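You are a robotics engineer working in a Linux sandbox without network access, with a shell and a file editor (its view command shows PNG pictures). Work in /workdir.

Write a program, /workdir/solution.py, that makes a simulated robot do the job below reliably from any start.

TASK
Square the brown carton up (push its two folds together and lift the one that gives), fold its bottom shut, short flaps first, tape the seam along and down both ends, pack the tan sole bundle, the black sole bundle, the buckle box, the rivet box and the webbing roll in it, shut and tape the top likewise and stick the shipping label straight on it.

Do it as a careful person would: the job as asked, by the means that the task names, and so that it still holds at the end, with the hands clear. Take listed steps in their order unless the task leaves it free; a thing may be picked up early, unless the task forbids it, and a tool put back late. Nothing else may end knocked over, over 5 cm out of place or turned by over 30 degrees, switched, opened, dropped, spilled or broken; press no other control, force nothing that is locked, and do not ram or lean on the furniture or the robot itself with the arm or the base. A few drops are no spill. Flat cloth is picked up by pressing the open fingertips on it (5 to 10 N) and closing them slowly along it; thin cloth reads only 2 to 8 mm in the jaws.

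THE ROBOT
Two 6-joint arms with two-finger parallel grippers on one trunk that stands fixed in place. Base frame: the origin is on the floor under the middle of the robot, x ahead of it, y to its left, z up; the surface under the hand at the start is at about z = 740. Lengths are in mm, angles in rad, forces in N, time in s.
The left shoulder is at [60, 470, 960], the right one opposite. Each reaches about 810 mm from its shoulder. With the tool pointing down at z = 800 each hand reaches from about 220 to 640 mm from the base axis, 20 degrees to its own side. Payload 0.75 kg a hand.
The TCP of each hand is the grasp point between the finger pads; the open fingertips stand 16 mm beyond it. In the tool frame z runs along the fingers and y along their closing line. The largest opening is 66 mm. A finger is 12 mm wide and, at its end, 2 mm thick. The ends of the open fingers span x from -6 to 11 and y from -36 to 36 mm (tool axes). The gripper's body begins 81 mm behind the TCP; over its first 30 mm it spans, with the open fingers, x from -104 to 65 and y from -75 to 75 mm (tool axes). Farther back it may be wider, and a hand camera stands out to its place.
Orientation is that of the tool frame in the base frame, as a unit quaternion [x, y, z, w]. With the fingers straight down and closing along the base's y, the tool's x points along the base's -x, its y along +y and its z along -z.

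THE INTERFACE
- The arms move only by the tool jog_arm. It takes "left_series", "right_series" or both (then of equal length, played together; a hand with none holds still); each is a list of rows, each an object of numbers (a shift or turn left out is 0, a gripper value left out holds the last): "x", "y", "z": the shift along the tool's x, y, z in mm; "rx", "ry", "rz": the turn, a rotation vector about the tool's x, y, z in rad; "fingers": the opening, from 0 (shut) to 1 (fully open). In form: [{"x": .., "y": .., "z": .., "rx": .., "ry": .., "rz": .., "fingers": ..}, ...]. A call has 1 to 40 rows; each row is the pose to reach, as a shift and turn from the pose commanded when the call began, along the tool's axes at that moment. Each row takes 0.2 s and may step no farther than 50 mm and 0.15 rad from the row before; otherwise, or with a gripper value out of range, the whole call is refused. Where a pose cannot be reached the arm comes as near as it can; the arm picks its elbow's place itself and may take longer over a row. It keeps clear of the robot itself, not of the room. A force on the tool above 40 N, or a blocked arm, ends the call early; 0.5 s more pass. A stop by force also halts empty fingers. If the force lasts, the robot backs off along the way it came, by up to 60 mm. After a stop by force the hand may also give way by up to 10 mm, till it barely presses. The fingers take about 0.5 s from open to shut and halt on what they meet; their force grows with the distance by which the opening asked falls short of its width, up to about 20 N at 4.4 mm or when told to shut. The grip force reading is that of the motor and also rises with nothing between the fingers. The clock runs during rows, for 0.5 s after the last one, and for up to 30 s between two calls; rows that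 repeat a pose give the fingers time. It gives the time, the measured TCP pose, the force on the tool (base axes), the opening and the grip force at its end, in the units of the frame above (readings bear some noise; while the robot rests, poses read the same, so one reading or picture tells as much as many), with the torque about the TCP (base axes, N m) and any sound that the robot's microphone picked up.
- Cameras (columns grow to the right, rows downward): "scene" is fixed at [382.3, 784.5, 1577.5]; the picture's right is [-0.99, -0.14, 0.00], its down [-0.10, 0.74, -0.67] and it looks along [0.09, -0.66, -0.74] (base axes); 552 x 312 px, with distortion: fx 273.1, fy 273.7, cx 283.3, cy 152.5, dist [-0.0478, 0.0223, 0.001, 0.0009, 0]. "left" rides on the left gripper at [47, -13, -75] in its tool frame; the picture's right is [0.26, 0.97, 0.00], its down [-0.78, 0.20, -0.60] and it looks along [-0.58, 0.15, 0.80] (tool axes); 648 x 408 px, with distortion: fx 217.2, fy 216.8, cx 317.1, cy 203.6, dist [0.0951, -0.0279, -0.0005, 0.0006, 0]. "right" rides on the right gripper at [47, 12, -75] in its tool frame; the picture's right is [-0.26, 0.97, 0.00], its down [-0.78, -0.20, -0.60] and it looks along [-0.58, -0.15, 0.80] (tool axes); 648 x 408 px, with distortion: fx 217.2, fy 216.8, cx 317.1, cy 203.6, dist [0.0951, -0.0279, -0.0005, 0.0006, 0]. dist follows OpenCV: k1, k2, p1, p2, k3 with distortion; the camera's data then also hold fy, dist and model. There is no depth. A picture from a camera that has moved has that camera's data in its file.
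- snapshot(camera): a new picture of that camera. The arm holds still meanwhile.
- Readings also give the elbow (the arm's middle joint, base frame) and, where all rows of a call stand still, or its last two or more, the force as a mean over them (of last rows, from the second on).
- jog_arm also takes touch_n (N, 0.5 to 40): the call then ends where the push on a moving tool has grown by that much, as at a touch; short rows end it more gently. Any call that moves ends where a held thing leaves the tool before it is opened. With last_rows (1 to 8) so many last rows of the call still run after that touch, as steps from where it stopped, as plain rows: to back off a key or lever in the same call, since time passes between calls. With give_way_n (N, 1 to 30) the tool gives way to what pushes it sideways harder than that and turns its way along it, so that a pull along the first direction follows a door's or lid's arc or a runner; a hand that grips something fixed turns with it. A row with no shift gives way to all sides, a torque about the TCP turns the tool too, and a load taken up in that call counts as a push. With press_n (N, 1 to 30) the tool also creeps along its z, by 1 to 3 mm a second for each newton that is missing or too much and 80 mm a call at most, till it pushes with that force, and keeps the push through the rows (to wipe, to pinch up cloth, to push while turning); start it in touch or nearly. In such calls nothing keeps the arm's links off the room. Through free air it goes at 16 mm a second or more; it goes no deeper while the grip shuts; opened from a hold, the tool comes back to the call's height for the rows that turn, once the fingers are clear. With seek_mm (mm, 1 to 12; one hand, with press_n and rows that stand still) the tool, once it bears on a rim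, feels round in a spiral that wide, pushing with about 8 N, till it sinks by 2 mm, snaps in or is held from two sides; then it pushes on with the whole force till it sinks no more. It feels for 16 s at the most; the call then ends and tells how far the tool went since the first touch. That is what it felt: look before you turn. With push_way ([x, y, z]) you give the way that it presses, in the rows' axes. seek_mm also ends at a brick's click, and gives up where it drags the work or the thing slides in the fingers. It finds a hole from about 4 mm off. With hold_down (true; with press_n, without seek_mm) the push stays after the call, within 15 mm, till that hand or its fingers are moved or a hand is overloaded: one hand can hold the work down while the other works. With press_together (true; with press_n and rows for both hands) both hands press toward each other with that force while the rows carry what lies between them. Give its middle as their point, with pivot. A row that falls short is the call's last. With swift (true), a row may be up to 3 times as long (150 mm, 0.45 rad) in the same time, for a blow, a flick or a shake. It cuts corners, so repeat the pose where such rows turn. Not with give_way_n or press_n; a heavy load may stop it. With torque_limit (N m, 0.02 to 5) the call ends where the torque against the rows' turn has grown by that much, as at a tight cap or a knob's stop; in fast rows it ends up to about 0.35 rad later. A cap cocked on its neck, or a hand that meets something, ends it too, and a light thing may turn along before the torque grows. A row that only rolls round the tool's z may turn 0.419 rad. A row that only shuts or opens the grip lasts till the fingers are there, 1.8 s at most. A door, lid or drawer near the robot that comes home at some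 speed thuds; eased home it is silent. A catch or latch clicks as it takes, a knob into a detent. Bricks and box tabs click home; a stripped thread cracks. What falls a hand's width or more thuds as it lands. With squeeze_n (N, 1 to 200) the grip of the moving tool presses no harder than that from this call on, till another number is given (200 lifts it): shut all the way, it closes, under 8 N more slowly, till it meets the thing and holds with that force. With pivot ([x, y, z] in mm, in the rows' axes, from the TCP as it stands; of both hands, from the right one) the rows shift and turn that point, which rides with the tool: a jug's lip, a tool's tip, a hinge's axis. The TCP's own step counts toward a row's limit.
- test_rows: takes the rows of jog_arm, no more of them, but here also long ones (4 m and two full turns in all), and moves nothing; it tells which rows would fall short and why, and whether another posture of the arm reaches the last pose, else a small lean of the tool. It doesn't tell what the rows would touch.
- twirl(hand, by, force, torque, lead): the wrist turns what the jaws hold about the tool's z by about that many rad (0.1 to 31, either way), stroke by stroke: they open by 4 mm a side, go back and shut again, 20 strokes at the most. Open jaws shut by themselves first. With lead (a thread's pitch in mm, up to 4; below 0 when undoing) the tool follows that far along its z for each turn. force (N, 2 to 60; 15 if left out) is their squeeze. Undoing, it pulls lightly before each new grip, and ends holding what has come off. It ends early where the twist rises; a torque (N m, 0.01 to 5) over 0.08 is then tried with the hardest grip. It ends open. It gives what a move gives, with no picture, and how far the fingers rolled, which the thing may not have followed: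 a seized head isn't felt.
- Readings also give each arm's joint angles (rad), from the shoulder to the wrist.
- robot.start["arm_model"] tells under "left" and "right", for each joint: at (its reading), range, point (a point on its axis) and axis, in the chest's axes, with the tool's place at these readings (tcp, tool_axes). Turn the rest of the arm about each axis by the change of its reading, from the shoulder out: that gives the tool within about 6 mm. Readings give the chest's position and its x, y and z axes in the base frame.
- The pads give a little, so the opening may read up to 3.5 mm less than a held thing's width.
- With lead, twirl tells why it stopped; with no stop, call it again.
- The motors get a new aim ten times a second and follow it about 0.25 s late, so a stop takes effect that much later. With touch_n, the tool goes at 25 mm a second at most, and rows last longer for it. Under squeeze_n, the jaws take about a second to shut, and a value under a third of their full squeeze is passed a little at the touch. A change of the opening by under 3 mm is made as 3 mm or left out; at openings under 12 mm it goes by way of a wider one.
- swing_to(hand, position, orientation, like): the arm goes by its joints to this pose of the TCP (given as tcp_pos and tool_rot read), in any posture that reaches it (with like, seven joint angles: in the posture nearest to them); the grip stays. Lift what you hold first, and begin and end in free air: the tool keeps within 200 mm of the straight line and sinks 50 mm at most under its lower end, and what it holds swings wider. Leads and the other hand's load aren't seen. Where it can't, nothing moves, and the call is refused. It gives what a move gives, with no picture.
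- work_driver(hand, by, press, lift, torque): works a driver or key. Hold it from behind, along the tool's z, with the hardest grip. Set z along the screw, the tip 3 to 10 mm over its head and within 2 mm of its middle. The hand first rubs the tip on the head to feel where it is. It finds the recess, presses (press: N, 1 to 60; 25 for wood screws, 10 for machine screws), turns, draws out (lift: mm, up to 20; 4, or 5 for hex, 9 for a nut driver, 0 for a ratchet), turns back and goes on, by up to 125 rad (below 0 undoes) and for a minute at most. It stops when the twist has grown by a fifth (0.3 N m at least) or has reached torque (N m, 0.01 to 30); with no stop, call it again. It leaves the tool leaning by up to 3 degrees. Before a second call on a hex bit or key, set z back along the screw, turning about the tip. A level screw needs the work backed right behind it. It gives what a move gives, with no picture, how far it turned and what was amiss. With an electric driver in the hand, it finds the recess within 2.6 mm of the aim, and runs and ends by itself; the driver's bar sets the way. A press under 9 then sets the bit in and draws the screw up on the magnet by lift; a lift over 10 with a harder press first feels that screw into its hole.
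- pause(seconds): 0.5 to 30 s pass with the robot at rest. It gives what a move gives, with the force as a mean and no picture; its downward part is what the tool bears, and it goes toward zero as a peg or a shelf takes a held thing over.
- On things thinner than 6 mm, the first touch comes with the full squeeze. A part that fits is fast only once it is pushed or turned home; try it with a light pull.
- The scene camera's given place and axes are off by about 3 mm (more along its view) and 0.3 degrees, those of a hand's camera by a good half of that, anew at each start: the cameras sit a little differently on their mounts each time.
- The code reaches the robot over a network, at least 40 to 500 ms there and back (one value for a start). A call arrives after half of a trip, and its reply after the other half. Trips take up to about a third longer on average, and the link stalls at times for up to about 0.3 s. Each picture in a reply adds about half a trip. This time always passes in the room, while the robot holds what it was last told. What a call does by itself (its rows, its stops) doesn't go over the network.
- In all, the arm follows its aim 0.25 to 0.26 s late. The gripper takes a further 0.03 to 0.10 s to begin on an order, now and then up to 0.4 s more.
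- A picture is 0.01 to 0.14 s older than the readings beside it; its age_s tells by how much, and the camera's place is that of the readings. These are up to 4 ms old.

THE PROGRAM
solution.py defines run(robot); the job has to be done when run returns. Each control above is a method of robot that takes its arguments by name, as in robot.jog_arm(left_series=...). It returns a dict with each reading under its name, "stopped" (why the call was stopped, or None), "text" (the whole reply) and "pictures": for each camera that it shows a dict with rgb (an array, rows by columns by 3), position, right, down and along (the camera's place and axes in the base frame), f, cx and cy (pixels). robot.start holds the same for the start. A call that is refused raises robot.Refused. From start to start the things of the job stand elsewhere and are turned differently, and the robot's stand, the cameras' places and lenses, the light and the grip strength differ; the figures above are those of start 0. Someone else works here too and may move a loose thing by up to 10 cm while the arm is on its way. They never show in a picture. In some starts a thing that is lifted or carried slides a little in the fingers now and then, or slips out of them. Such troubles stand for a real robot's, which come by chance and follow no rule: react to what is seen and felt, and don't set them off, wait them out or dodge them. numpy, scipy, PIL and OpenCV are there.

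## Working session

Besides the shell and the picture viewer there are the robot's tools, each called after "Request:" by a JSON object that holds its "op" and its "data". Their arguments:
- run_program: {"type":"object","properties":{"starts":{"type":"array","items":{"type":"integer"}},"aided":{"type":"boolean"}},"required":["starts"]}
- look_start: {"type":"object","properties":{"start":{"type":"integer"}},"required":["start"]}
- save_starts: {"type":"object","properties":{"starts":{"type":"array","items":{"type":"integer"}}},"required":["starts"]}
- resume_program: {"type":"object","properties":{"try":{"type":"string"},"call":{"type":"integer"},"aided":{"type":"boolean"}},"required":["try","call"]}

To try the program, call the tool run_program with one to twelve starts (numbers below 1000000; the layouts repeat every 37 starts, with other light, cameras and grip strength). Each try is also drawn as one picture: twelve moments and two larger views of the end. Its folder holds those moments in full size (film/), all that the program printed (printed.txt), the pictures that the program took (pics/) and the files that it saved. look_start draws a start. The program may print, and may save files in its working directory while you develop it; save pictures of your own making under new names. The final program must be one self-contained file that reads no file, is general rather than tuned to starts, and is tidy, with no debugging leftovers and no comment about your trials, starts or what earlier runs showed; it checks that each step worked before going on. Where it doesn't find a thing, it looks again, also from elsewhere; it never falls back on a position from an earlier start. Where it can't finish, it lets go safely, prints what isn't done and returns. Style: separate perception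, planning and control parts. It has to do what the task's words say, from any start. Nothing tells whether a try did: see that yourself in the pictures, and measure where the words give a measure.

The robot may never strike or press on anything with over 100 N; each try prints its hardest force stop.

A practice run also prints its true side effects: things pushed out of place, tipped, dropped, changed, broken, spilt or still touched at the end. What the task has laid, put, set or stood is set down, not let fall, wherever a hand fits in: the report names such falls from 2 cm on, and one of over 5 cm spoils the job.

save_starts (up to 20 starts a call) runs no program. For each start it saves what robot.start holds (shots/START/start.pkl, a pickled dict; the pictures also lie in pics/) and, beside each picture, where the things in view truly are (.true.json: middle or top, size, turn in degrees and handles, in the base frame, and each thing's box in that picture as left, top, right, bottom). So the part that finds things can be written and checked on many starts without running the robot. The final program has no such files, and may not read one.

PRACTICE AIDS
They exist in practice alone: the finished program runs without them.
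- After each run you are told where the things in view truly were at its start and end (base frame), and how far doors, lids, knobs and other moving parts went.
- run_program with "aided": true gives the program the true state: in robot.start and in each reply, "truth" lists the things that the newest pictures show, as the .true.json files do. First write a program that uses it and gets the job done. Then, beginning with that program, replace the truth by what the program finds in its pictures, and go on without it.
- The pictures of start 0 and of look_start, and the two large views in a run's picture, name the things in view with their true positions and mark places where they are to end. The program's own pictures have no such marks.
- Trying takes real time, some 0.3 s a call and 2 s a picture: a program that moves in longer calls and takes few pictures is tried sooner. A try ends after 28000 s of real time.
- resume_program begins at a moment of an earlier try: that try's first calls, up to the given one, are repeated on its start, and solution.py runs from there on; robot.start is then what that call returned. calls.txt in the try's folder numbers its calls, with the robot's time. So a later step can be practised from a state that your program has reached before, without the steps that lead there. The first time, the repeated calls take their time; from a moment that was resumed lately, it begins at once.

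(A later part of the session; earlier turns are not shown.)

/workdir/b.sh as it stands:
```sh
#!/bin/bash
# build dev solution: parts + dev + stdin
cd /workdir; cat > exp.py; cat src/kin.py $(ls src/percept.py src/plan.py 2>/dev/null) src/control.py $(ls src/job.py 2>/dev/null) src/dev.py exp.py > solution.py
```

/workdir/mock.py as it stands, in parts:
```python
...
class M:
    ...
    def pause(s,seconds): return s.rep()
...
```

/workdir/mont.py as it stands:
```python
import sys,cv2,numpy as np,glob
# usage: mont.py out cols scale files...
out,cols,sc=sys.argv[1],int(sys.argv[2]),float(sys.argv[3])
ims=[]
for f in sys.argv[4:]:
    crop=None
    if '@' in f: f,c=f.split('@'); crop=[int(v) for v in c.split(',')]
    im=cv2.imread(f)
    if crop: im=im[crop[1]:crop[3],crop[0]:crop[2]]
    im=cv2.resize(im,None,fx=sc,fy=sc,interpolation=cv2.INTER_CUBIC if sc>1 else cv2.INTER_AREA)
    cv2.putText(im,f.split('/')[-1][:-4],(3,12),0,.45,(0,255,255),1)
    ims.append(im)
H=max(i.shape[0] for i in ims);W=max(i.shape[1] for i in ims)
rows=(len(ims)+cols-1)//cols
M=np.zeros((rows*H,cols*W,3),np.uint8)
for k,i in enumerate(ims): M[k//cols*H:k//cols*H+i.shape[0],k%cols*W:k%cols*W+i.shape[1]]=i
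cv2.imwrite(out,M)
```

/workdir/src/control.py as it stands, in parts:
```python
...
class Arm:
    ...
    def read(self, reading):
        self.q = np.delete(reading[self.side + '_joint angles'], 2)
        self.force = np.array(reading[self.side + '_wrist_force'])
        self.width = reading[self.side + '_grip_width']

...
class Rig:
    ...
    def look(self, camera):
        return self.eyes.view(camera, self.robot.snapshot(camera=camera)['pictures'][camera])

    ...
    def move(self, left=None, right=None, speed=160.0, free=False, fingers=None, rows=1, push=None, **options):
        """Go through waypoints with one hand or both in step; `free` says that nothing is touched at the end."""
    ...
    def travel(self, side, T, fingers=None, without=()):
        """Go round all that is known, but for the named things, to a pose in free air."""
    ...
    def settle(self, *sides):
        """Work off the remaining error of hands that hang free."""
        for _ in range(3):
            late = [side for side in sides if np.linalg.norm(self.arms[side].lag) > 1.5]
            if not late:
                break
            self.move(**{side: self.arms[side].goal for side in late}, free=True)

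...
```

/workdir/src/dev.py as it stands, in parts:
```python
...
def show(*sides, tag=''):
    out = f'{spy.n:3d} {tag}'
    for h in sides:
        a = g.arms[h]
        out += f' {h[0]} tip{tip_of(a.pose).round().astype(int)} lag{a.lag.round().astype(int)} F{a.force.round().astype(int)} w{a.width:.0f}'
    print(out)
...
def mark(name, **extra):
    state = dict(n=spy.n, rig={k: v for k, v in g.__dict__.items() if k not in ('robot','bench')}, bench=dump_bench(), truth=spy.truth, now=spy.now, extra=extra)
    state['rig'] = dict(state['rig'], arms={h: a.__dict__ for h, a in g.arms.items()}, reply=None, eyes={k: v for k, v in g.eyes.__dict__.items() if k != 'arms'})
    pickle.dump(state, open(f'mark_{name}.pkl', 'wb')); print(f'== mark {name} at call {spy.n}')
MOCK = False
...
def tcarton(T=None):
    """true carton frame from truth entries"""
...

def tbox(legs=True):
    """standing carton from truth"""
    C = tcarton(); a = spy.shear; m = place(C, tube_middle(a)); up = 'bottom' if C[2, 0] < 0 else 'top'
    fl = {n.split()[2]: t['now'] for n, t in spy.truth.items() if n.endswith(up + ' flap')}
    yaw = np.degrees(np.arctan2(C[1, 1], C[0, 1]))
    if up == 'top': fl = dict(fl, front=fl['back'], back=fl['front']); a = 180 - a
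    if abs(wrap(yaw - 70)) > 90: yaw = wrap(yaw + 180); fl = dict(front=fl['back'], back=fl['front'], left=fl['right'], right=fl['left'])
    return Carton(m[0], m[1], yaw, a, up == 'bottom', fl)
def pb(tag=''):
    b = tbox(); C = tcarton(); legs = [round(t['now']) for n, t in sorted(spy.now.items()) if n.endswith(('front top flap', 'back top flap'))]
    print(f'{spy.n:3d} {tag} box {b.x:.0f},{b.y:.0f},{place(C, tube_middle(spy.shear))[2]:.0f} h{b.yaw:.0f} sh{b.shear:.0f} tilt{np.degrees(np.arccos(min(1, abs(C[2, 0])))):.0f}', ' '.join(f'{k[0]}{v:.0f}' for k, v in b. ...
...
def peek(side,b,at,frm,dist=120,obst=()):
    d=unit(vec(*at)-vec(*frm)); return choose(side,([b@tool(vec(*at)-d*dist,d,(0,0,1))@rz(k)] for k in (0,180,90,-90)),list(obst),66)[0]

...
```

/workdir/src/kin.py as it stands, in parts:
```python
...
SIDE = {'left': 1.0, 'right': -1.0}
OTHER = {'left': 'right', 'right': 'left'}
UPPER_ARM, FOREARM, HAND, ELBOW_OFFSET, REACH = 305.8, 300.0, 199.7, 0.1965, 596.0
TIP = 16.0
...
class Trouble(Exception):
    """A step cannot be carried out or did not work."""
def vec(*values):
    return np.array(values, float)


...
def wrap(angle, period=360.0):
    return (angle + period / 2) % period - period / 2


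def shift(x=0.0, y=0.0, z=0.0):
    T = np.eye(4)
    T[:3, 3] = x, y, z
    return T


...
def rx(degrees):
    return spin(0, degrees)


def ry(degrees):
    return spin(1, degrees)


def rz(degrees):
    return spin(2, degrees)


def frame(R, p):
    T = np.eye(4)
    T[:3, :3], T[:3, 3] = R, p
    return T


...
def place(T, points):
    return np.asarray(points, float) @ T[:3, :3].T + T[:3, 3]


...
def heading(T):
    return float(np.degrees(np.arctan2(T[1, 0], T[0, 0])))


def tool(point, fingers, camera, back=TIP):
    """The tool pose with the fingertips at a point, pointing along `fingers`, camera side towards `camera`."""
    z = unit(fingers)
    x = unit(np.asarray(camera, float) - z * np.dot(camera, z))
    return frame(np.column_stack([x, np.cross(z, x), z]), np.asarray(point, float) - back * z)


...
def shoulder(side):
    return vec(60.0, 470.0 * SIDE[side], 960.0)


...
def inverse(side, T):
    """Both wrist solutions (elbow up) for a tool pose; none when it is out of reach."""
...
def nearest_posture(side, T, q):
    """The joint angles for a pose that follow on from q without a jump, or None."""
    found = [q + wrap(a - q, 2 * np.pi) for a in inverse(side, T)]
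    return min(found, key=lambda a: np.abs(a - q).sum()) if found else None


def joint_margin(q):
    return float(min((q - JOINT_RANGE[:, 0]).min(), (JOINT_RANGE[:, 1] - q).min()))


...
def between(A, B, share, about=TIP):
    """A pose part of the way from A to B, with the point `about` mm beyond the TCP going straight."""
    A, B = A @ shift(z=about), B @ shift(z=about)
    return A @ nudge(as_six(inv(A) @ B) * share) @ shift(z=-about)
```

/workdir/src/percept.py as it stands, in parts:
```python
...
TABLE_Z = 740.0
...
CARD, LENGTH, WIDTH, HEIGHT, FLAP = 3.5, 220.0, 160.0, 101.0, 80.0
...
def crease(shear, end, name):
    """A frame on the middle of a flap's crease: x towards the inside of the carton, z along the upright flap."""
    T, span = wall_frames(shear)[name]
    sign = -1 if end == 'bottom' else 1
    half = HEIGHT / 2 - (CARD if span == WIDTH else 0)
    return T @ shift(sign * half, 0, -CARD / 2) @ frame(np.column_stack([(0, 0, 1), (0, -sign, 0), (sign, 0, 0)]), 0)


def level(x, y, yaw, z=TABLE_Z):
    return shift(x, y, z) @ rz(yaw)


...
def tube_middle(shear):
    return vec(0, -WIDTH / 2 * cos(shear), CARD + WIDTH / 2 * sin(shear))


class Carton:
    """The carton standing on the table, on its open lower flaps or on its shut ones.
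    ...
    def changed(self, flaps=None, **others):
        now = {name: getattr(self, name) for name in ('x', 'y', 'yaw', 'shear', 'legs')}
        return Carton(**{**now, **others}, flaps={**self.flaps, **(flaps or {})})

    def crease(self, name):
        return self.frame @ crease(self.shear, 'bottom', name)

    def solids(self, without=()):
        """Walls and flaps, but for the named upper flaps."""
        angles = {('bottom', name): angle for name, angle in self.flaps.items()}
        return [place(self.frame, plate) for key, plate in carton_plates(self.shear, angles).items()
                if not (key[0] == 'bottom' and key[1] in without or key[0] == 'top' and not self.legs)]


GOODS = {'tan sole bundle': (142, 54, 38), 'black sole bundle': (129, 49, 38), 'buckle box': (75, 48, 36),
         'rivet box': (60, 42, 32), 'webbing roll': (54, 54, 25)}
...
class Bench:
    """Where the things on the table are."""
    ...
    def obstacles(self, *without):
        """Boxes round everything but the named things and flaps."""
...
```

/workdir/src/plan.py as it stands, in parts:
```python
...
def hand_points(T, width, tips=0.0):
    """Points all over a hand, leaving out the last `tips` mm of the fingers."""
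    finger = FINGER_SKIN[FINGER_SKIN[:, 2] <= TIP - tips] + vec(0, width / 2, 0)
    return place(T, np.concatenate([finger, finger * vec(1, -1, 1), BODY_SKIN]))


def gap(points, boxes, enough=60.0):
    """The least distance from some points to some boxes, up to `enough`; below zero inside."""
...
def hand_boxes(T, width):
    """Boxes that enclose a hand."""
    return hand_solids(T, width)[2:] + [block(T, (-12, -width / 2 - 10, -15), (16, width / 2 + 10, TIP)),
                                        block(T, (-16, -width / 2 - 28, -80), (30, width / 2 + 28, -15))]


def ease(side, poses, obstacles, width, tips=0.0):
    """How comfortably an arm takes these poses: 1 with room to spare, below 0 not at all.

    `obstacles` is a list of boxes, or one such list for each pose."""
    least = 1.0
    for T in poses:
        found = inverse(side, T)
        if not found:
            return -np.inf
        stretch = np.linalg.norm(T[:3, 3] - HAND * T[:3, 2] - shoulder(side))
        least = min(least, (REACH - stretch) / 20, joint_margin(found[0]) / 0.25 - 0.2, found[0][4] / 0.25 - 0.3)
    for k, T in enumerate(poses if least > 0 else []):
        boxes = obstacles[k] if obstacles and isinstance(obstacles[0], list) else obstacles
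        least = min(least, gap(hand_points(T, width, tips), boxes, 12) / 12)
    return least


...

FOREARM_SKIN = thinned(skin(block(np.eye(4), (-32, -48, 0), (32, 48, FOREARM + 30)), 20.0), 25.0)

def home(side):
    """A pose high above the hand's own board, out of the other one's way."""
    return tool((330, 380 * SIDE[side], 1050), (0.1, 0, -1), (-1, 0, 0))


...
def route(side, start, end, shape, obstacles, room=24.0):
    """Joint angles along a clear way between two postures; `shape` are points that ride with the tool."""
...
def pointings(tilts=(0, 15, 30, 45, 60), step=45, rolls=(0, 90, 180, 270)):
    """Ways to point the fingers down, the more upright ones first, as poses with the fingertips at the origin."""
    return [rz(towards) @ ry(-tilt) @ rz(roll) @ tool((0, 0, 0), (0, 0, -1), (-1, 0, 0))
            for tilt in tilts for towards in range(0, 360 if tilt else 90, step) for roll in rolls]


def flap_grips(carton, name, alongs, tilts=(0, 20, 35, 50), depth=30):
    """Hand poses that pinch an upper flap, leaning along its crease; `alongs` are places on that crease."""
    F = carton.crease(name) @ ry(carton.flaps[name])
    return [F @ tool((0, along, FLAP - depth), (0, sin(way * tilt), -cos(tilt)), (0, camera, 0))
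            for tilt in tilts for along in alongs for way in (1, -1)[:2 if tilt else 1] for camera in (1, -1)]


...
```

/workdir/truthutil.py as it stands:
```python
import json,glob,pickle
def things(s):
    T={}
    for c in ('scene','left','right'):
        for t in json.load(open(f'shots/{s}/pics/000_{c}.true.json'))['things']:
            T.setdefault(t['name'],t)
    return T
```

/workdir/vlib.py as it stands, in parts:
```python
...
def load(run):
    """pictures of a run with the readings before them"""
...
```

View /workdir/v/a.png

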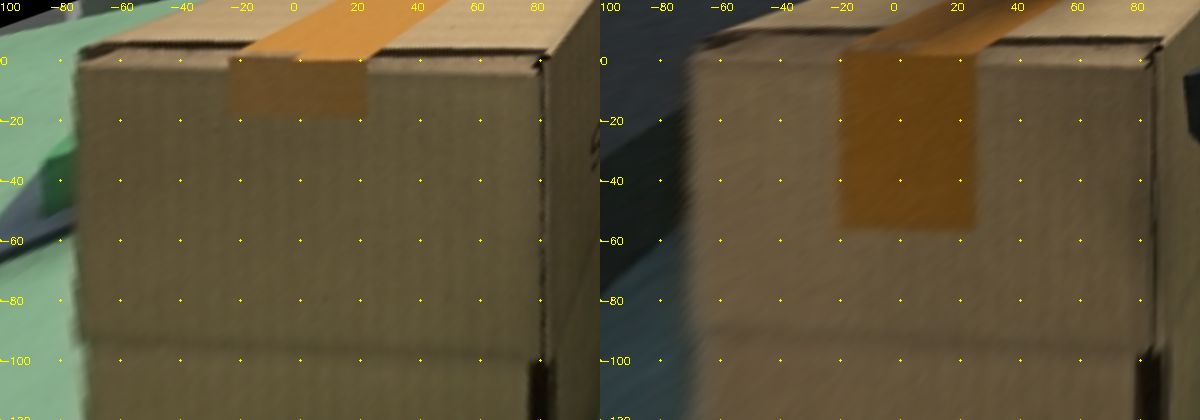

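```bash
cd /workdir
cat > t4.py <<'E'
from vlib import *
exec(open('src/plan.py').read())
import itertools
B=Bench(level(250,0,0),{'right':vec(470,-325,0),'left':vec(460,385,0)})
import truthutil; T=truthutil.things(1)
B.goods={n:level(*T[n]['centre'][:2],T[n]['yaw']+90,749) for n in GOODS}; B.gun=level(453,311,0,778)@shift(141,-50,0); B.label=level(525,460,0,824)
obs=B.obstacles()
def track(side,poses):
    q=inverse(side,poses[0]); 
    if not q: return None
    qs=[q[0]]
    for T in poses[1:]:
        q=nearest_posture(side,T,qs[-1])
        if q is None: return None
        qs.append(q)
    return np.array(qs)
def score(side,poses,w):
    qs=track(side,poses)
    if qs is None: return -9,
    st=max(np.linalg.norm(T[:3,3]-HAND*T[:3,2]-shoulder(side)) for T in poses)
    jm=min(joint_margin(q) for q in qs); p=qs[:,4].min(); c=min(gap(hand_points(T,w),obs) for T in poses)
    return min((596-st)/20,jm/.25-.2,p/.25-.3,c/12),round(st),round(jm,2),round(p,2),round(c)
for P in ((385,-18,46),(400,10,46),(380,45,50),(445,5,42)):
  res=[]
  for drv,wall,half in (('right',90,83.5),('right',0,113.5),('left',180,113.5),('left',-90,83.5)):
    for hm,cam,way,t0,t1,dx,dy in itertools.product((0,-20,-40,20,45),(1,-1),(1,-1),(20,35,50),(35,50),(0,-40),(0,40)):
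        st=[(0,0,0,858,0,t0),(0,0,0,925,0,t0),(dx,dy,hm,925,0,t0*.6)]+[(dx,dy,hm,925,r,t0*.6*(1-r/180)-t1*.6*r/180) for r in range(30,181,30)]+[(0,0,0,925,180,-t1),(0,0,0,860,180,-t1),(0,0,0,803,180,-t1)]
        poses=[level(P[0]+x,P[1]+y,P[2]+h+wall,z)@rx(way*r)@shift(-half)@ry(t)@tool((0,0,0),(1,0,0),(0,0,cam)) for x,y,h,z,r,t in st]
        if track(drv,poses) is None: continue
        res.append((score(drv,poses,66),drv,wall,hm,cam,way,t0,t1,dx,dy))
  res.sort(key=lambda r:-r[0][0]); print(P)
  for key in {(r[1],r[2]) for r in res}:
    for r in [r for r in res if (r[1],r[2])==key][:3]: print('  ',np.round(r[0][0],2),r[0][1:],r[1:])
E
time python3 t4.py | sed 's/np.float64//g'
```

```text
(385, -18, 46)
   0.62 (584, 0.21, (1.29), 56) ('right', 90, -20, 1, -1, 50, 50, 0, 0)
   0.62 (584, 0.21, (1.23), 56) ('right', 90, -20, 1, -1, 50, 50, 0, 40)
   0.62 (584, 0.21, (1.25), 56) ('right', 90, -20, 1, -1, 50, 50, -40, 0)
   0.57 (394, 0.25, (0.22), 11) ('left', -90, 0, 1, -1, 50, 50, -40, 0)
   0.57 (409, 0.65, (0.22), 11) ('left', -90, 20, 1, -1, 50, 50, 0, 0)
   0.57 (394, 0.69, (0.22), 11) ('left', -90, 20, 1, -1, 50, 50, 0, 40)
   -0.03 (336, 0.12, (0.18), 0) ('right', 0, 0, 1, 1, 50, 50, -40, 0)
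   -0.03 (336, 0.22, (0.18), 0) ('right', 0, 0, 1, 1, 50, 50, -40, 40)
   -0.03 (349, 0.6, (0.18), 0) ('right', 0, -20, 1, 1, 50, 50, 0, 0)
(400, 10, 46)
   0.43 (365, 0.21, (0.18), 11) ('right', 0, 0, 1, 1, 50, 50, -40, 40)
   0.43 (378, 0.59, (0.18), 11) ('right', 0, -20, 1, 1, 50, 50, 0, 0)
   0.43 (417, 0.59, (0.18), 11) ('right', 0, -20, 1, 1, 50, 50, 0, 40)
   0.41 (384, 0.58, (0.18), 11) ('left', -90, 20, 1, -1, 50, 50, 0, 0)
   0.41 (378, 0.58, (0.18), 11) ('left', -90, 20, 1, -1, 50, 50, 0, 40)
   0.41 (379, 0.58, (0.18), 11) ('left', -90, 20, 1, -1, 50, 50, -40, 0)
(380, 45, 50)
   0.29 (345, 0.14, (0.26), 4) ('left', -90, 0, 1, -1, 50, 50, 0, 0)
   0.29 (345, 0.32, (0.26), 4) ('left', -90, 0, 1, -1, 50, 50, -40, 0)
   0.29 (345, 0.22, (0.26), 4) ('left', -90, 0, 1, -1, 50, 50, -40, 40)
   0.31 (381, 0.17, (0.16), 4) ('right', 0, 0, 1, 1, 50, 50, -40, 40)
   0.31 (391, 0.52, (0.16), 4) ('right', 0, -20, 1, 1, 50, 50, 0, 0)
   0.31 (431, 0.52, (0.16), 4) ('right', 0, -20, 1, 1, 50, 50, 0, 40)
   1.18 (551, 0.35, (1.28), 26) ('left', 180, 20, 1, 1, 50, 50, 0, 0)
   1.18 (551, 0.35, (1.35), 26) ('left', 180, 20, 1, 1, 50, 50, 0, 40)
   1.18 (551, 0.35, (1.25), 26) ('left', 180, 20, 1, 1, 50, 50, -40, 0)
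(445, 5, 42)
   0.48 (340, 0.17, (0.26), 10) ('right', 0, 0, 1, 1, 35, 35, -40, 0)
   0.48 (340, 0.17, (0.26), 10) ('right', 0, 0, 1, 1, 35, 35, -40, 40)
   0.48 (386, 0.17, (0.26), 9) ('right', 0, -20, 1, 1, 35, 35, 0, 0)
   -0.02 (369, 0.05, (0.11), 18) ('left', -90, 20, -1, 1, 35, 35, 0, 0)
   -0.02 (355, 0.05, (0.11), 18) ('left', -90, 20, -1, 1, 35, 35, 0, 40)
   -0.02 (358, 0.05, (0.11), 8) ('left', -90, 20, -1, 1, 35, 35, -40, 0)
real	0m26.638s
user	0m26.586s
sys	0m0.106s
```

```bash
cd /workdir
python3 - <<'E'
p=open('src/plan.py').read()
a=p.index("def ease("); b=p.index("FOREARM_SKIN")
p=p[:a]+'''def ease(side, poses, obstacles, width, tips=0.0, beat=0.0):
    """How comfortably an arm takes these poses in turn: 1 with room to spare, below 0 not at all.

    `obstacles` is a list of boxes, or one such list for each pose.  The search ends once it cannot beat `beat`."""
    least, q = 1.0, None
    for T in poses:
        found = inverse(side, T)
        if not found:
            return -np.inf
        q = found[0] if q is None else q + wrap(found[0] - q, 2 * np.pi)
        stretch = np.linalg.norm(T[:3, 3] - HAND * T[:3, 2] - shoulder(side))
        least = min(least, (REACH - stretch) / 20, joint_margin(q) / 0.25 - 0.2, q[4] / 0.25 - 0.3)
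    for k, T in enumerate(poses):
        if least > beat:
            boxes = obstacles[k] if obstacles and isinstance(obstacles[0], list) else obstacles
            least = min(least, gap(hand_points(T, width, tips), boxes, 12) / 12)
    return least


def best_of(side, options, poses_of, obstacles, width, tips=0.0):
    """The first option whose poses are comfortable, or else the most comfortable one, and its comfort."""
    best, most = None, 0.0
    for option in options:
        comfort = ease(side, poses_of(option), obstacles, width, tips, most)
        if comfort > most:
            best, most = option, comfort
        if most >= 1:
            break
    return best, most


def choose(side, options, poses_of, obstacles, width, tips=0.0, what='do that'):
    best, _ = best_of(side, options, poses_of, obstacles, width, tips)
    if best is None:
        raise Trouble(f'the {side} hand has no room to {what}')
    return best


def choose_both(shares, poses_of, obstacles, widths, tips=0.0, what='do that'):
    """An option for each hand such that they also keep clear of each other.

    Each of `shares` gives both hands a list of options; `obstacles` is a list of boxes for each pose."""
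    best, most = None, 0.0
    for options, first in ((options, first) for options in shares for first in SIDE):
        one, comfort = best_of(first, options[first], poses_of, obstacles, widths[first], tips)
        if comfort > most:
            both = [boxes + hand_boxes(T, widths[first] + 16) for boxes, T in zip(obstacles, poses_of(one))]
            two, other = best_of(OTHER[first], options[OTHER[first]], poses_of, both, widths[OTHER[first]], tips)
            if min(comfort, other) > most:
                best, most = {first: one, OTHER[first]: two}, min(comfort, other)
        if most >= 0.9:
            break
    if best is None:
        raise Trouble(f'the hands have no room to {what}')
    return best


'''+p[b:]
a=p.index("def flap_grips")
p=p[:a]+'''def touching(pointing, point, normal, off=0.0):
    """A pointing, moved so that shut fingertips stand `off` before a point of a surface; `normal` points into it."""
    corners = place(pointing, [(x, y, TIP) for x in (-6, 11) for y in (-2, 2)])
    return shift(*(point - np.asarray(normal) * ((corners @ normal).max() + off))) @ pointing


def pressing(carton, name, angle, pointing, way=1, along=0.0, radius=57.0, off=0.0):
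    """Shut fingertips on a flap's outer face (way 1) or inner face (-1), and the direction in which they push."""
    F = carton.crease(name) @ ry(angle)
    normal = way * F[:3, 0]
    return touching(rz(carton.yaw) @ pointing, place(F, (-way * CARD / 2, along, radius)), normal, off), normal


WALLS = {'right': (0, LENGTH / 2 + CARD), 'back': (90, WIDTH / 2 + CARD),
         'left': (180, LENGTH / 2 + CARD), 'front': (270, WIDTH / 2 + CARD)}


def on_wall(A, name):
    """A frame on the outside of a wall, x into it, for a frame A on the carton's upright axis."""
    return A @ rz(WALLS[name][0]) @ shift(-WALLS[name][1])


'''+p[a:]
open('src/plan.py','w').write(p)
p=open('src/dev.py').read()
p=p.replace("return choose(side,([b@tool(vec(*at)-d*dist,d,(0,0,1))@rz(k)] for k in (0,180,90,-90)),list(obst),66)[0]","return choose(side,[b@tool(vec(*at)-d*dist,d,(0,0,1))@rz(k) for k in (0,180,90,-90)],lambda T:[T],list(obst),66)")
p=p.replace("def tbox(legs=True):","def tbox(legs=True):\n    if MOCK and g.bench is not None and g.bench.carton is not None: return g.bench.carton")
p+='''
def see(tag=''):
    g.look('scene')
    if not MOCK: pb(tag)
    g.bench.carton=tbox(); return g.bench.carton
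'''
open('src/dev.py','w').write(p)
E
cat >> src/job.py <<'E'


def approach(rig, poses, widths, without=()):
    """Bring both hands, one after the other, to poses in free air."""
    for side, arm in rig.arms.items():
        if gap(hand_points(poses[OTHER[side]], 66), arm.boxes()) < 30:
            rig.travel(side, home(side), without=without)
    for side, T in poses.items():
        rig.travel(side, T, widths[side], without)
    rig.settle(*poses)


def shove(rig, x, y, yaw, force=7.0):
    """Slide the carton to another place between two fingertips."""
    carton = rig.bench.carton
    stages = [carton.changed(x=carton.x + k * (x - carton.x), y=carton.y + k * (y - carton.y),
                             yaw=carton.yaw + k * (yaw - carton.yaw)) for k in (0, 0.25, 0.5, 0.75, 1)]

    def pose(stage, option, off=0.0):
        wall, pointing = option
        W = on_wall(stage.rim @ shift(z=-35), wall)
        return touching(rz(stage.yaw) @ pointing, W[:3, 3], W[:3, 0], off)

    def pushes(stage):
        return {side: force * on_wall(stage.rim, wall)[:3, 0] for side, (wall, _) in hands.items()}

    shares = [{side: [(wall, T) for T in pointings((45, 60), 30) if T[:3, 2] @ on_wall(np.eye(4), wall)[:3, 0] > 0.6]
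               for side, wall in zip(SIDE, walls)} for walls in (('left', 'right'), ('front', 'back'))]
    hands = choose_both(shares, lambda option: [pose(stage, option, 15) for stage in stages[::2]],
                        [rig.bench.obstacles('carton') + stage.solids() for stage in stages[::2]],
                        dict.fromkeys(SIDE, 0), what='slide the carton')
    approach(rig, {side: pose(carton, hands[side], 25) for side in SIDE}, dict.fromkeys(SIDE, 0))
    rig.move(**{side: pose(carton, hands[side]) for side in SIDE}, speed=40)
    rig.move(**{side: pose(carton, hands[side]) for side in SIDE}, push=pushes(carton))
    rig.move(**{side: [pose(stage, hands[side]) for stage in stages[1:]] for side in SIDE}, speed=70, push=pushes(stages[-1]))
    rig.move(**{side: pose(stages[-1], hands[side], 25) for side in SIDE}, speed=60, push=dict.fromkeys(SIDE, (0, 0, 0)))
    rig.bench.carton = stages[-1]


def turn_over(rig, x, y, yaw, force=8.0):
    """Take the carton between the hands by its ends, roll it half a turn and stand it on its taped bottom."""
    carton = rig.bench.carton
    start, end = carton.rim @ shift(z=-63), level(x, y, yaw, TABLE_Z + 63 + CARD / 2)
    high = [level(*A[:2, 3], heading(A), 915) for A in (start, end)]
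    stages = ([(start, 0), (high[0], 0)] + [(between(*high, k / 6, 0), 30 * k) for k in range(1, 7)] + [(end, 180)])

    def pose(stage, option, off=0.0):
        (A, roll), (wall, drive) = stage, option
        if isinstance(drive, np.ndarray):
            W = on_wall(A, wall)
            return touching(rz(heading(A)) @ drive, W[:3, 3], W[:3, 0], off)
        camera, way, tilts = drive
        W = on_wall(A, wall) @ rx(way * roll)
        pointing = frame(W[:3, :3], 0) @ ry(np.interp(roll, (0, 180), tilts)) @ tool((0, 0, 0), (1, 0, 0), (0, 0, camera))
        return touching(pointing, W[:3, 3], W[:3, 0], off)

    def pushes(stage):
        return {side: force * on_wall(stage[0], side)[:3, 0] + vec(0, 0, 0.4) for side in SIDE}

    drives = [(camera, way, tilts) for tilts in ((25, -35), (35, -45), (40, -52)) for camera in (1, -1) for way in (1, -1)]
    pivots = [T for T in pointings((60, 50), 30) if T[0, 2] < -0.7]
    hands = choose_both([{'right': [('right', drive) for drive in drives], 'left': [('left', T) for T in pivots]}],
                        lambda option: [pose(stage, option, 10) for stage in stages],
                        [rig.bench.obstacles('carton')] * len(stages), {'left': 0, 'right': 66}, what='turn the carton over')
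    print(hands['right'], hands['left'][1][:3, 2])
    approach(rig, {side: pose(stages[0], hands[side], 25) for side in SIDE}, {'left': 0, 'right': 66})
    rig.move(**{side: pose(stages[0], hands[side]) for side in SIDE}, speed=40)
    rig.move(**{side: pose(stages[0], hands[side]) for side in SIDE}, push=pushes(stages[0])); show('left','right')
    for stage in stages[1:-1]:
        rig.move(**{side: pose(stage, hands[side]) for side in SIDE}, speed=70, push=pushes(stage)); show('left','right'); rig.look('scene'); C=tcarton(); print(place(C,tube_middle(90)).round(),C[:3,0].round(2))
    rig.move(**{side: [shift(z=10) @ pose(stages[-1], hands[side])] for side in SIDE}, speed=70); rig.look('scene'); C=tcarton(); print(place(C,tube_middle(90)).round(),C[:3,0].round(2))
    rig.move(**{side: shift(z=-2) @ pose(stages[-1], hands[side]) for side in SIDE}, speed=25); show('left','right')
    rig.move(**{side: pose(stages[-1], hands[side], 25) for side in SIDE}, speed=60, push=dict.fromkeys(SIDE, (0, 0, 0)))
    rig.bench.carton = Carton(x, y, yaw, legs=False)
E
./b.sh <<'E'
RESUME=('055_start1','free')
def main():
    see(); shove(g,380,-45,90); see('shoved'); mark('shoved')
    turn_over(g,380,-45,90); see('flipped'); mark('flipped')
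E
time python3 mock.py 1 2>&1| tail -30
```

```text
== mark shoved at call 296
('right', (1, -1, (25, -35))) [-0.8  0.4 -0.5]
300  l tip[380  72 858] lag[0 0 0] F[0 0 0] w0 r tip[ 380 -163  858] lag[0 0 0] F[0 0 0] w66
301  l tip[380  72 915] lag[0 0 0] F[0 0 0] w0 r tip[ 380 -163  915] lag[0 0 0] F[0 0 0] w66
[392. -23. 871.] [ 0. -0. -1.]
303  l tip[380  72 915] lag[0 0 0] F[0 0 0] w0 r tip[ 380 -161  915] lag[0 0 0] F[0 0 0] w66
[392. -23. 871.] [ 0. -0. -1.]
305  l tip[380  72 915] lag[0 0 0] F[0 0 0] w0 r tip[ 380 -159  915] lag[0 0 0] F[0 0 0] w66
[392. -23. 871.] [ 0. -0. -1.]
307  l tip[380  72 915] lag[0 0 0] F[0 0 0] w0 r tip[ 380 -159  915] lag[0 0 0] F[0 0 0] w66
[392. -23. 871.] [ 0. -0. -1.]
309  l tip[380  72 915] lag[0 0 0] F[0 0 0] w0 r tip[ 380 -160  915] lag[0 0 0] F[0 0 0] w66
[392. -23. 871.] [ 0. -0. -1.]
311  l tip[380  72 915] lag[0 0 0] F[0 0 0] w0 r tip[ 380 -161  915] lag[0 0 0] F[0 0 0] w66
[392. -23. 871.] [ 0. -0. -1.]
313  l tip[380  72 915] lag[0 0 0] F[0 0 0] w0 r tip[ 380 -162  915] lag[0 0 0] F[0 0 0] w66
[392. -23. 871.] [ 0. -0. -1.]
[392. -23. 871.] [ 0. -0. -1.]
317  l tip[380  72 803] lag[0 0 0] F[0 0 0] w0 r tip[ 380 -162  803] lag[0 0 0] F[0 0 0] w66
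== mark flipped at call 319
real	0m3.668s
user	0m3.542s
sys	0m0.120s
```

Request:
{"op": "resume_program", "data": {"try": "runs/055_start1", "call": 288, "aided": true}}

```text
start 1: the program ran to its end; ended at 601 s after 35 calls; force stops 3, the hardest at 47 N; side effects: carton right bottom is still touched; picture: runs/056_start1/film.png
truly, at the start (base frame, mm): tan sole bundle middle [405.0, -250.0, 768.0], turned -87.0 degrees; brown carton inside top [395.0, 100.0, 823.0], turned -90.0 degrees; black sole bundle middle [405.0, -340.0, 768.0], turned -87.0 degrees; buckle box middle [560.0, -242.0, 767.0], turned -94.0 degrees; rivet box middle [560.0, -320.0, 765.0], turned -94.0 degrees; webbing roll middle [545.0, -403.0, 761.0], turned -90.0 degrees; shipping label middle [525.0, 460.0, 824.0], turned -90.0 degrees; brown carton right bottom flap middle [353.0, -90.0, 745.0], turned to -0.0 degrees (shut 90.0, open 0.0); brown carton back bottom flap middle [349.0, -60.0, 751.0], turned to 0.0 degrees (shut 90.0, open 0.0); brown carton back wall middle [440.0, -60.0, 751.0], turned to 178.0 degrees (shut 90.0, open 0.0); sample board middle [470.0, -325.0, 744.0], turned -90.0 degrees; brown carton left bottom flap middle [353.0, 130.0, 748.0], turned to 0.0 degrees (shut 90.0, open 0.0); brown carton front bottom flap middle [349.0, 100.0, 742.0], turned to 0.0 degrees (shut 90.0, open 0.0); brown carton back top flap middle [531.0, -60.0, 751.0], turned to 0.0 degrees (shut 90.0, open 0.0); brown carton left wall middle [440.0, 130.0, 748.0], turned to 2.0 degrees (shut 90.0, open 0.0); brown carton left top flap middle [527.0, 130.0, 748.0], turned to 0.0 degrees (shut 90.0, open 0.0)
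truly, at the end (base frame, mm): brown carton middle [311.0, -54.0, 871.0], turned -83.0 degrees; brown carton inside top [392.0, -44.0, 916.0], turned -83.0 degrees; black sole bundle middle [405.0, -340.0, 768.0], turned -87.0 degrees; buckle box middle [560.0, -242.0, 767.0], turned -94.0 degrees; rivet box middle [560.0, -320.0, 765.0], turned -94.0 degrees; webbing roll middle [545.0, -403.0, 761.0], turned -90.0 degrees; shipping label middle [525.0, 460.0, 824.0], turned -90.0 degrees; brown carton left wall middle [379.0, 65.0, 871.0], turned to 88.4 degrees (shut 90.0, open 0.0); brown carton right bottom flap middle [402.0, -117.0, 918.0], turned to 89.9 degrees (shut 90.0, open 0.0); brown carton right wall middle [406.0, -158.0, 871.0], turned to 88.4 degrees (shut 90.0, open 0.0); brown carton left bottom flap middle [383.0, 24.0, 918.0], turned to 89.9 degrees (shut 90.0, open 0.0); brown carton back bottom flap middle [434.0, -44.0, 922.0], turned to 90.2 degrees (shut 90.0, open 0.0); brown carton front bottom flap middle [352.0, -49.0, 922.0], turned to 90.2 degrees (shut 90.0, open 0.0); brown carton back wall middle [474.0, -39.0, 871.0], turned to 91.6 degrees (shut 90.0, open 0.0); brown carton front top flap middle [310.0, -54.0, 780.0], turned to -1.0 degrees (shut 90.0, open 0.0); red tape gun middle [459.0, 312.0, 778.0], turned 0.0 degrees
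truly, parts that move: brown carton right bottom flap turns from 90 (shut) to 0 (open) degrees: -0 at the start, -0 to 89.9 on the way, 89.9 at the end; brown carton back bottom flap turns from 90 (shut) to 0 (open) degrees: 0 at the start, 0 to 90.3 on the way, 90.2 at the end; brown carton back wall turns from 90 (shut) to 0 (open) degrees: 178 at the start, 91.6 to 178 on the way, 91.6 at the end; brown carton left bottom flap turns from 90 (shut) to 0 (open) degrees: 0 at the start, 0 to 90 on the way, 89.9 at the end; brown carton front bottom flap turns from 90 (shut) to 0 (open) degrees: 0 at the start, 0 to 90.2 on the way, 90.2 at the end; brown carton back top flap turns from 90 (shut) to 0 (open) degrees: 0 at the start, 0 to 2.3 on the way, 1.8 at the end; brown carton left wall turns from 90 (shut) to 0 (open) degrees: 2 at the start, 2 to 88.4 on the way, 88.4 at the end; brown carton left top flap turns from 90 (shut) to 0 (open) degrees: 0 at the start, 0 to 0 on the way, 0 at the end
289  box 390,-24,871 h46 sh88 tilt0 f90 l90 b90 r90 legs [0]
299 shoved box 364,-45,871 h93 sh88 tilt0 f90 l90 b90 r90 legs [1]
== mark shoved at call 299
('right', (1, -1, (25, -35))) [-0.8  0.4 -0.5]
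304  l tip[361  70 859] lag[ 2 -2  1] F[-4 10  2] w0 r tip[ 371 -162  858] lag[1 1 0] F[ -3 -10   2] w66
305  l tip[359  69 915] lag[ 0 -3  0] F[ 0  5 -3] w0 r tip[ 370 -162  916] lag[0 1 1] F[ 0 -5 -4] w66
[363. -45. 874.] [ 0. -0. -1.]
307  l tip[362  68 920] lag[ 0 -4  5] F[-4  7  2] w0 r tip[ 369 -157  919] lag[-2  4  4] F[ 0 -5  5] w66
[353. -42. 871.] [-0.  0. -1.]
309  l tip[367  69 919] lag[ 1 -3  4] F[-5  8  2] w0 r tip[ 368 -156  917] lag[-5  4  2] F[-4 -6  5] w66
[358. -41. 871.] [-0.  0. -1.]
311  l tip[370  69 920] lag[ 1 -3  5] F[-4  8  1] w0 r tip[ 373 -157  917] lag[-2  2  2] F[-4 -5  4] w66
[369. -41. 871.] [-0. -0. -1.]
313  l tip[372  68 919] lag[-1 -4  4] F[-5  8  2] w0 r tip[ 376 -158  913] lag[-1  2 -2] F[-1 -5 -4] w66
[380. -43. 873.] [-0. -0. -1.]
315  l tip[374  66 919] lag[-2 -6  4] F[-5  6  2] w0 r tip[ 379 -158  917] lag[1 3 2] F[ 5 -2 -1] w66
[389. -43. 871.] [-0.  0. -1.]
317  l tip[378  66 920] lag[-2 -6  5] F[-5  7  2] w0 r tip[ 381 -155  926] lag[ 1  7 11] F[ 4 -2  5] w66
[391. -44. 871.] [ 0. -0. -1.]
   !!319 stops so far: 1, the hardest at 47 N / stopped in row 5 (right hand): the force on the tool passed its limit at 47 N (the readings are from after the stop); the commanded pose is now the measured one
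[392. -44. 871.] [-0.  0. -1.]
   !!321 stops so far: 2, the hardest at 47 N / stopped in row 14 (right hand): the force on the tool passed its limit at 40 N (the readings are from after the stop); the commanded pose is now the measured one
321  l tip[388  69 861] lag[0 0 0] F[ 1 -1  1] w0 r tip[ 417 -154  929] lag[0 0 0] F[0 0 2] w66
   !!322 stops so far: 3, the hardest at 47 N / stopped in row 8 (right hand): the force on the tool passed its limit at 43 N (the readings are from after the stop); the commanded pose is now the measured one
323 flipped box 393,-46,871 h97 sh88 tilt0 f90 l90 b90 r90 legs [2, -1]
== mark flipped at call 323
```

```bash
cd /workdir; python3 mont.py v/a.png 3 1.6 runs/056_start1/p299_scene.png@150,30,420,250 runs/056_start1/p306_scene.png@150,30,420,250 runs/056_start1/p308_scene.png@150,30,420,250; cat lg.py; python3 lg.py 056_start1 289 306
```

```text
"""lg.py run from to : print outer-finger tips, lags, forces per call"""
import sys,pickle,numpy as np
ns={}
exec(''.join(open(f'/workdir/src/{n}.py').read() for n in('kin','percept','plan')),ns); globals().update(ns)
np.set_printoptions(precision=1,suppress=True,linewidth=200)
L=pickle.load(open(f'/workdir/runs/{sys.argv[1]}/log.pkl','rb'))
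for e in L:
    if not int(sys.argv[2])<=e['n']<=int(sys.argv[3]) or not e['arms']: continue
    r=e['reply']; out=f"{e['n']:3d} {e['name'][:5]} t{r.get('t',0):.0f}"
    for h,s in(('left',1),('right',-1)):
        a=e['arms'][h]; T=forward(h,np.delete(r[h+'_joint angles'],2)+a['offset']); k=s*33 if len(sys.argv)>4 else 0
        p=place(T,(0,k,16)); out+=f" | {p} lag{p-place(a['goal'],(0,k,16))} F{np.round(r[h+'_wrist_force']).astype(int)}"
    print(out,[t['now'] for t in r.get('truth',[]) if t['name'].endswith('wall')][:1])Traceback (most recent call last):
  File "/workdir/lg.py", line 11, in <module>
    a=e['arms'][h]; T=forward(h,np.delete(r[h+'_joint angles'],2)+a['offset']); k=s*33 if len(sys.argv)>4 else 0
                                          ~^^^^^^^^^^^^^^^^^^^
KeyError: 'left_joint angles'
```

View /workdir/v/a.png

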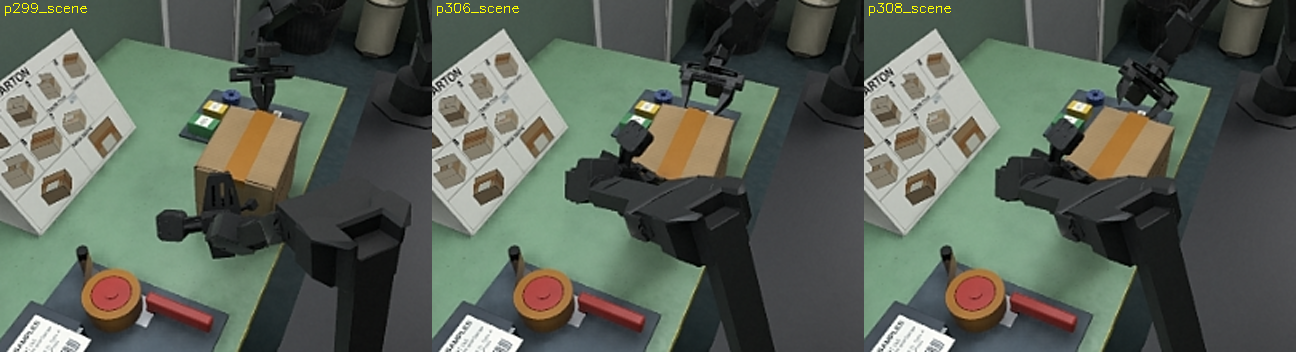

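```bash
cd /workdir; sed -i "s/or not e\['arms'\]: continue/or not e['arms'] or 'left_joint angles' not in e['reply']: continue/" lg.py; python3 lg.py 056_start1 292 309; python3 - <<'E'
import pickle,numpy as np
np.set_printoptions(precision=2,suppress=True,linewidth=200)
for run in ('034_start1','037_start1'):
  L=pickle.load(open(f'/workdir/runs/{run}/log.pkl','rb'))
  for e in L:
    r=e['reply']
    if 'left_wrist_force' in r and e['n']<90: h='right' if run[:3]=='034' else 'left'; print(e['n'],r[h+'_wrist_force'],r[h+'_wrist_torque'],r[h+'_grip_width'],end=' | ')
  print()
E
```

```text
292 jog_a t550 | [491.   77.9 886.2] lag[ 0.1 -1.7  0.2] F[-6  3  2] | [ 289.3 -128.4  882.9] lag[-1.  -1.3 -3.1] F[-1 -2  0] [88.4]
293 jog_a t551 | [491.1  79.8 884. ] lag[ 0.1  0.2 -2. ] F[ 5 -3 -2] | [ 290.4 -125.2  888. ] lag[0.1 1.9 2. ] F[ 1  0 -3] [88.4]
294 jog_a t552 | [490.6  80.  883.4] lag[-0.3  0.4 -2.6] F[ 6 -3 -2] | [ 291.  -127.2  886.2] lag[ 0.6 -0.1  0.2] F[ 3  2 -1] [88.4]
295 jog_a t553 | [473.3  62.2 884.7] lag[-0.2  0.5 -1.3] F[ 6 -3 -2] | [ 306.9 -109.9  885.1] lag[-0.9 -0.7 -0.9] F[-4 -2  1] [88.4]
296 jog_a t555 | [469.5  59.8 885.7] lag[-4.  -1.9 -0.3] F[ 8  1 -2] | [ 307.8 -108.6  886. ] lag[ 0.1  0.5 -0. ] F[-6 -6  0] [88.4]
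297 jog_a t557 | [379.2  74.6 887.7] lag[-0.8 -0.2  1.7] F[ 4  2 -2] | [ 380.3 -160.6  888. ] lag[0.3 2.6 2. ] F[-5 -7  0] [88.4]
298 jog_a t558 | [380.2  99.5 886.7] lag[ 0.2 -0.4  0.7] F[ 1 -3 -2] | [ 380.7 -188.2  885.1] lag[ 0.7 -0.  -0.9] F[ 6  2 -1] [88.4]
300 jog_a t565 | [356.2  98.  860.5] lag[-1.5  1.2  2.5] F[-4  1  2] | [ 380.2 -189.1  886.2] lag[ 0.2 -1.   0.2] F[ 4  1 -1] [88.4]
301 jog_a t574 | [357.4  96.2 860.2] lag[-0.3 -0.6  2.2] F[-3  2  1] | [ 369.3 -187.8  857.7] lag[-1.2  0.4 -0.3] F[-3 -2  2] [88.4]
302 jog_a t575 | [357.7  95.8 858.1] lag[ 0.  -1.   0.1] F[-4  2  1] | [ 370.2 -187.5  857.7] lag[-0.2  0.7 -0.3] F[-3 -1  2] [88.4]
303 jog_a t576 | [360.4  72.5 858.1] lag[1.6 0.7 0.1] F[-3  3  2] | [ 370.8 -163.8  857.7] lag[ 1.5 -0.6 -0.3] F[-4 -1  1] [88.4]
304 jog_a t578 | [360.9  69.8 858.9] lag[ 2.  -2.1  0.9] F[-4 10  2] | [ 370.5 -162.3  857.6] lag[ 1.2  0.9 -0.4] F[ -3 -10   2] [88.4]
305 jog_a t580 | [359.1  68.9 915.5] lag[ 0.2 -3.   0.5] F[ 0  5 -3] | [ 369.6 -162.2  915.8] lag[0.3 1.  0.8] F[ 0 -5 -4] [88.4]
307 jog_a t582 | [361.9  67.5 919.6] lag[-0.4 -4.3  4.6] F[-4  7  2] | [ 368.6 -157.5  918.8] lag[-2.4  3.9  3.8] F[ 0 -5  5] [91.6]
309 jog_a t584 | [366.8  68.7 919. ] lag[ 0.9 -3.2  4. ] F[-5  8  2] | [ 368.2 -155.6  917.4] lag[-4.5  3.9  2.4] F[-4 -6  5] [91.6]
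0 [-0.9, 0.1, -2.2] [0.05, -0.06, 0.04] 66.1 | 55 [-0.1, -0.3, -2.0] [0.05, -0.04, 0.03] 66.1 | 56 [-1.1, -2.1, 1.9] [-0.03, 0.05, -0.03] 40.0 | 57 [-1.4, -2.2, 2.7] [-0.11, 0.05, 0.01] 40.0 | 58 [0.2, -0.9, -0.8] [0.05, -0.06, -0.03] 40.0 | 59 [0.2, 1.6, -1.4] [0.0, -0.09, -0.04] 40.0 | 61 [-1.5, -2.7, 2.0] [0.08, -0.01, -0.08] 40.0 | 62 [-0.6, -2.8, 2.6] [-0.07, 0.0, 0.02] 40.0 | 63 [-0.3, -1.2, 2.5] [-0.11, 0.07, -0.03] 40.0 | 64 [0.1, -1.6, 1.6] [-0.1, 0.03, 0.03] 40.0 | 65 [0.1, -2.6, 1.7] [-0.08, 0.01, 0.06] 2.6 | 66 [-1.2, -1.0, -4.1] [0.07, 0.04, 0.0] 2.6 | 67 [-2.2, -4.9, -1.0] [0.09, 0.04, 0.04] 2.6 | 68 [-4.0, -6.0, -3.7] [0.08, -0.03, 0.02] 2.6 | 69 [-5.4, -5.8, -3.6] [0.05, -0.13, -0.03] 2.6 | 70 [6.8, 6.5, 0.0] [-0.16, -0.1, 0.04] 2.6 | 72 [3.0, 1.4, 6.8] [-0.32, 0.21, -0.01] 2.6 | 73 [-4.7, -6.4, -2.0] [0.13, -0.08, 0.06] 2.6 | 74 [-1.2, -2.5, -0.5] [0.05, -0.01, 0.03] 30.4 | 75 [-0.1, 0.2, -2.7] [0.05, -0.06, 0.01] 30.4 | 
0 [0.0, 1.1, -1.0] [0.0, 0.0, -0.06] 66.1 | 77 [-5.6, 4.2, -2.3] [0.05, -0.05, -0.05] 40.0 | 78 [-5.5, 5.6, -3.1] [-0.01, -0.04, 0.01] 40.0 | 79 [4.0, -4.9, 2.3] [0.02, 0.06, 0.0] 40.0 | 80 [5.7, -6.2, 2.1] [0.01, 0.08, 0.01] 40.0 | 81 [3.8, -3.4, 1.1] [0.01, -0.01, 0.06] 40.0 | 82 [0.2, 0.5, -2.7] [0.03, 0.0, -0.02] 40.0 | 83 [1.2, 1.5, -1.9] [0.03, 0.06, -0.06] 2.3 | 84 [4.4, -6.3, 0.1] [0.03, 0.13, -0.08] 2.3 | 85 [1.1, -2.5, 2.1] [0.24, 0.01, 0.11] 2.3 | 86 [0.8, -2.8, 1.4] [-0.03, -0.02, 0.04] 30.4 | 87 [4.6, -4.6, 1.9] [0.01, -0.03, 0.03] 30.4 | 89 [-4.9, 3.7, -2.1] [0.01, -0.05, 0.05] 30.4 | 
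```

```bash
cd /workdir; ./b.sh <<'E'
RESUME=('056_start1','shoved')
def main():
    b=see(); A=b.rim@shift(z=-63)
    def pose(s,z=0,off=0):
        W=on_wall(shift(z=z)@A,s)
        P=frame(W[:3,:3],0)@(ry(22)@tool((0,0,0),(1,0,0),(0,0,1)))
        return touching(P,W[:3,3],W[:3,0],off)
    def both(z=0,off=0): return {s:pose(s,z,off) for s in SIDE}
    def f(n): return {s:n*on_wall(A,s)[:3,0] for s in SIDE}
    def st(tag):
        g.look('scene'); C=tcarton(); show('left','right',tag=f'{tag} {place(C,tube_middle(90))} {(C[:3,0]*57).round()}')
    approach(g,both(0,25),{'left':66,'right':66}); g.move(**both(),speed=40)
    for n in (8,13,18,24):
        g.move(**both(),push=f(n)); g.move(**both(18),speed=25); st(n); spy.pause(seconds=3); st('3s'); g.move(**both(),speed=25)
    g.move(**both(0,25),speed=40,push=f(0))
E
python3 mock.py 1 2>&1| grep -i -E -A3 "trouble|row|error"
```

```text
(no output)
```

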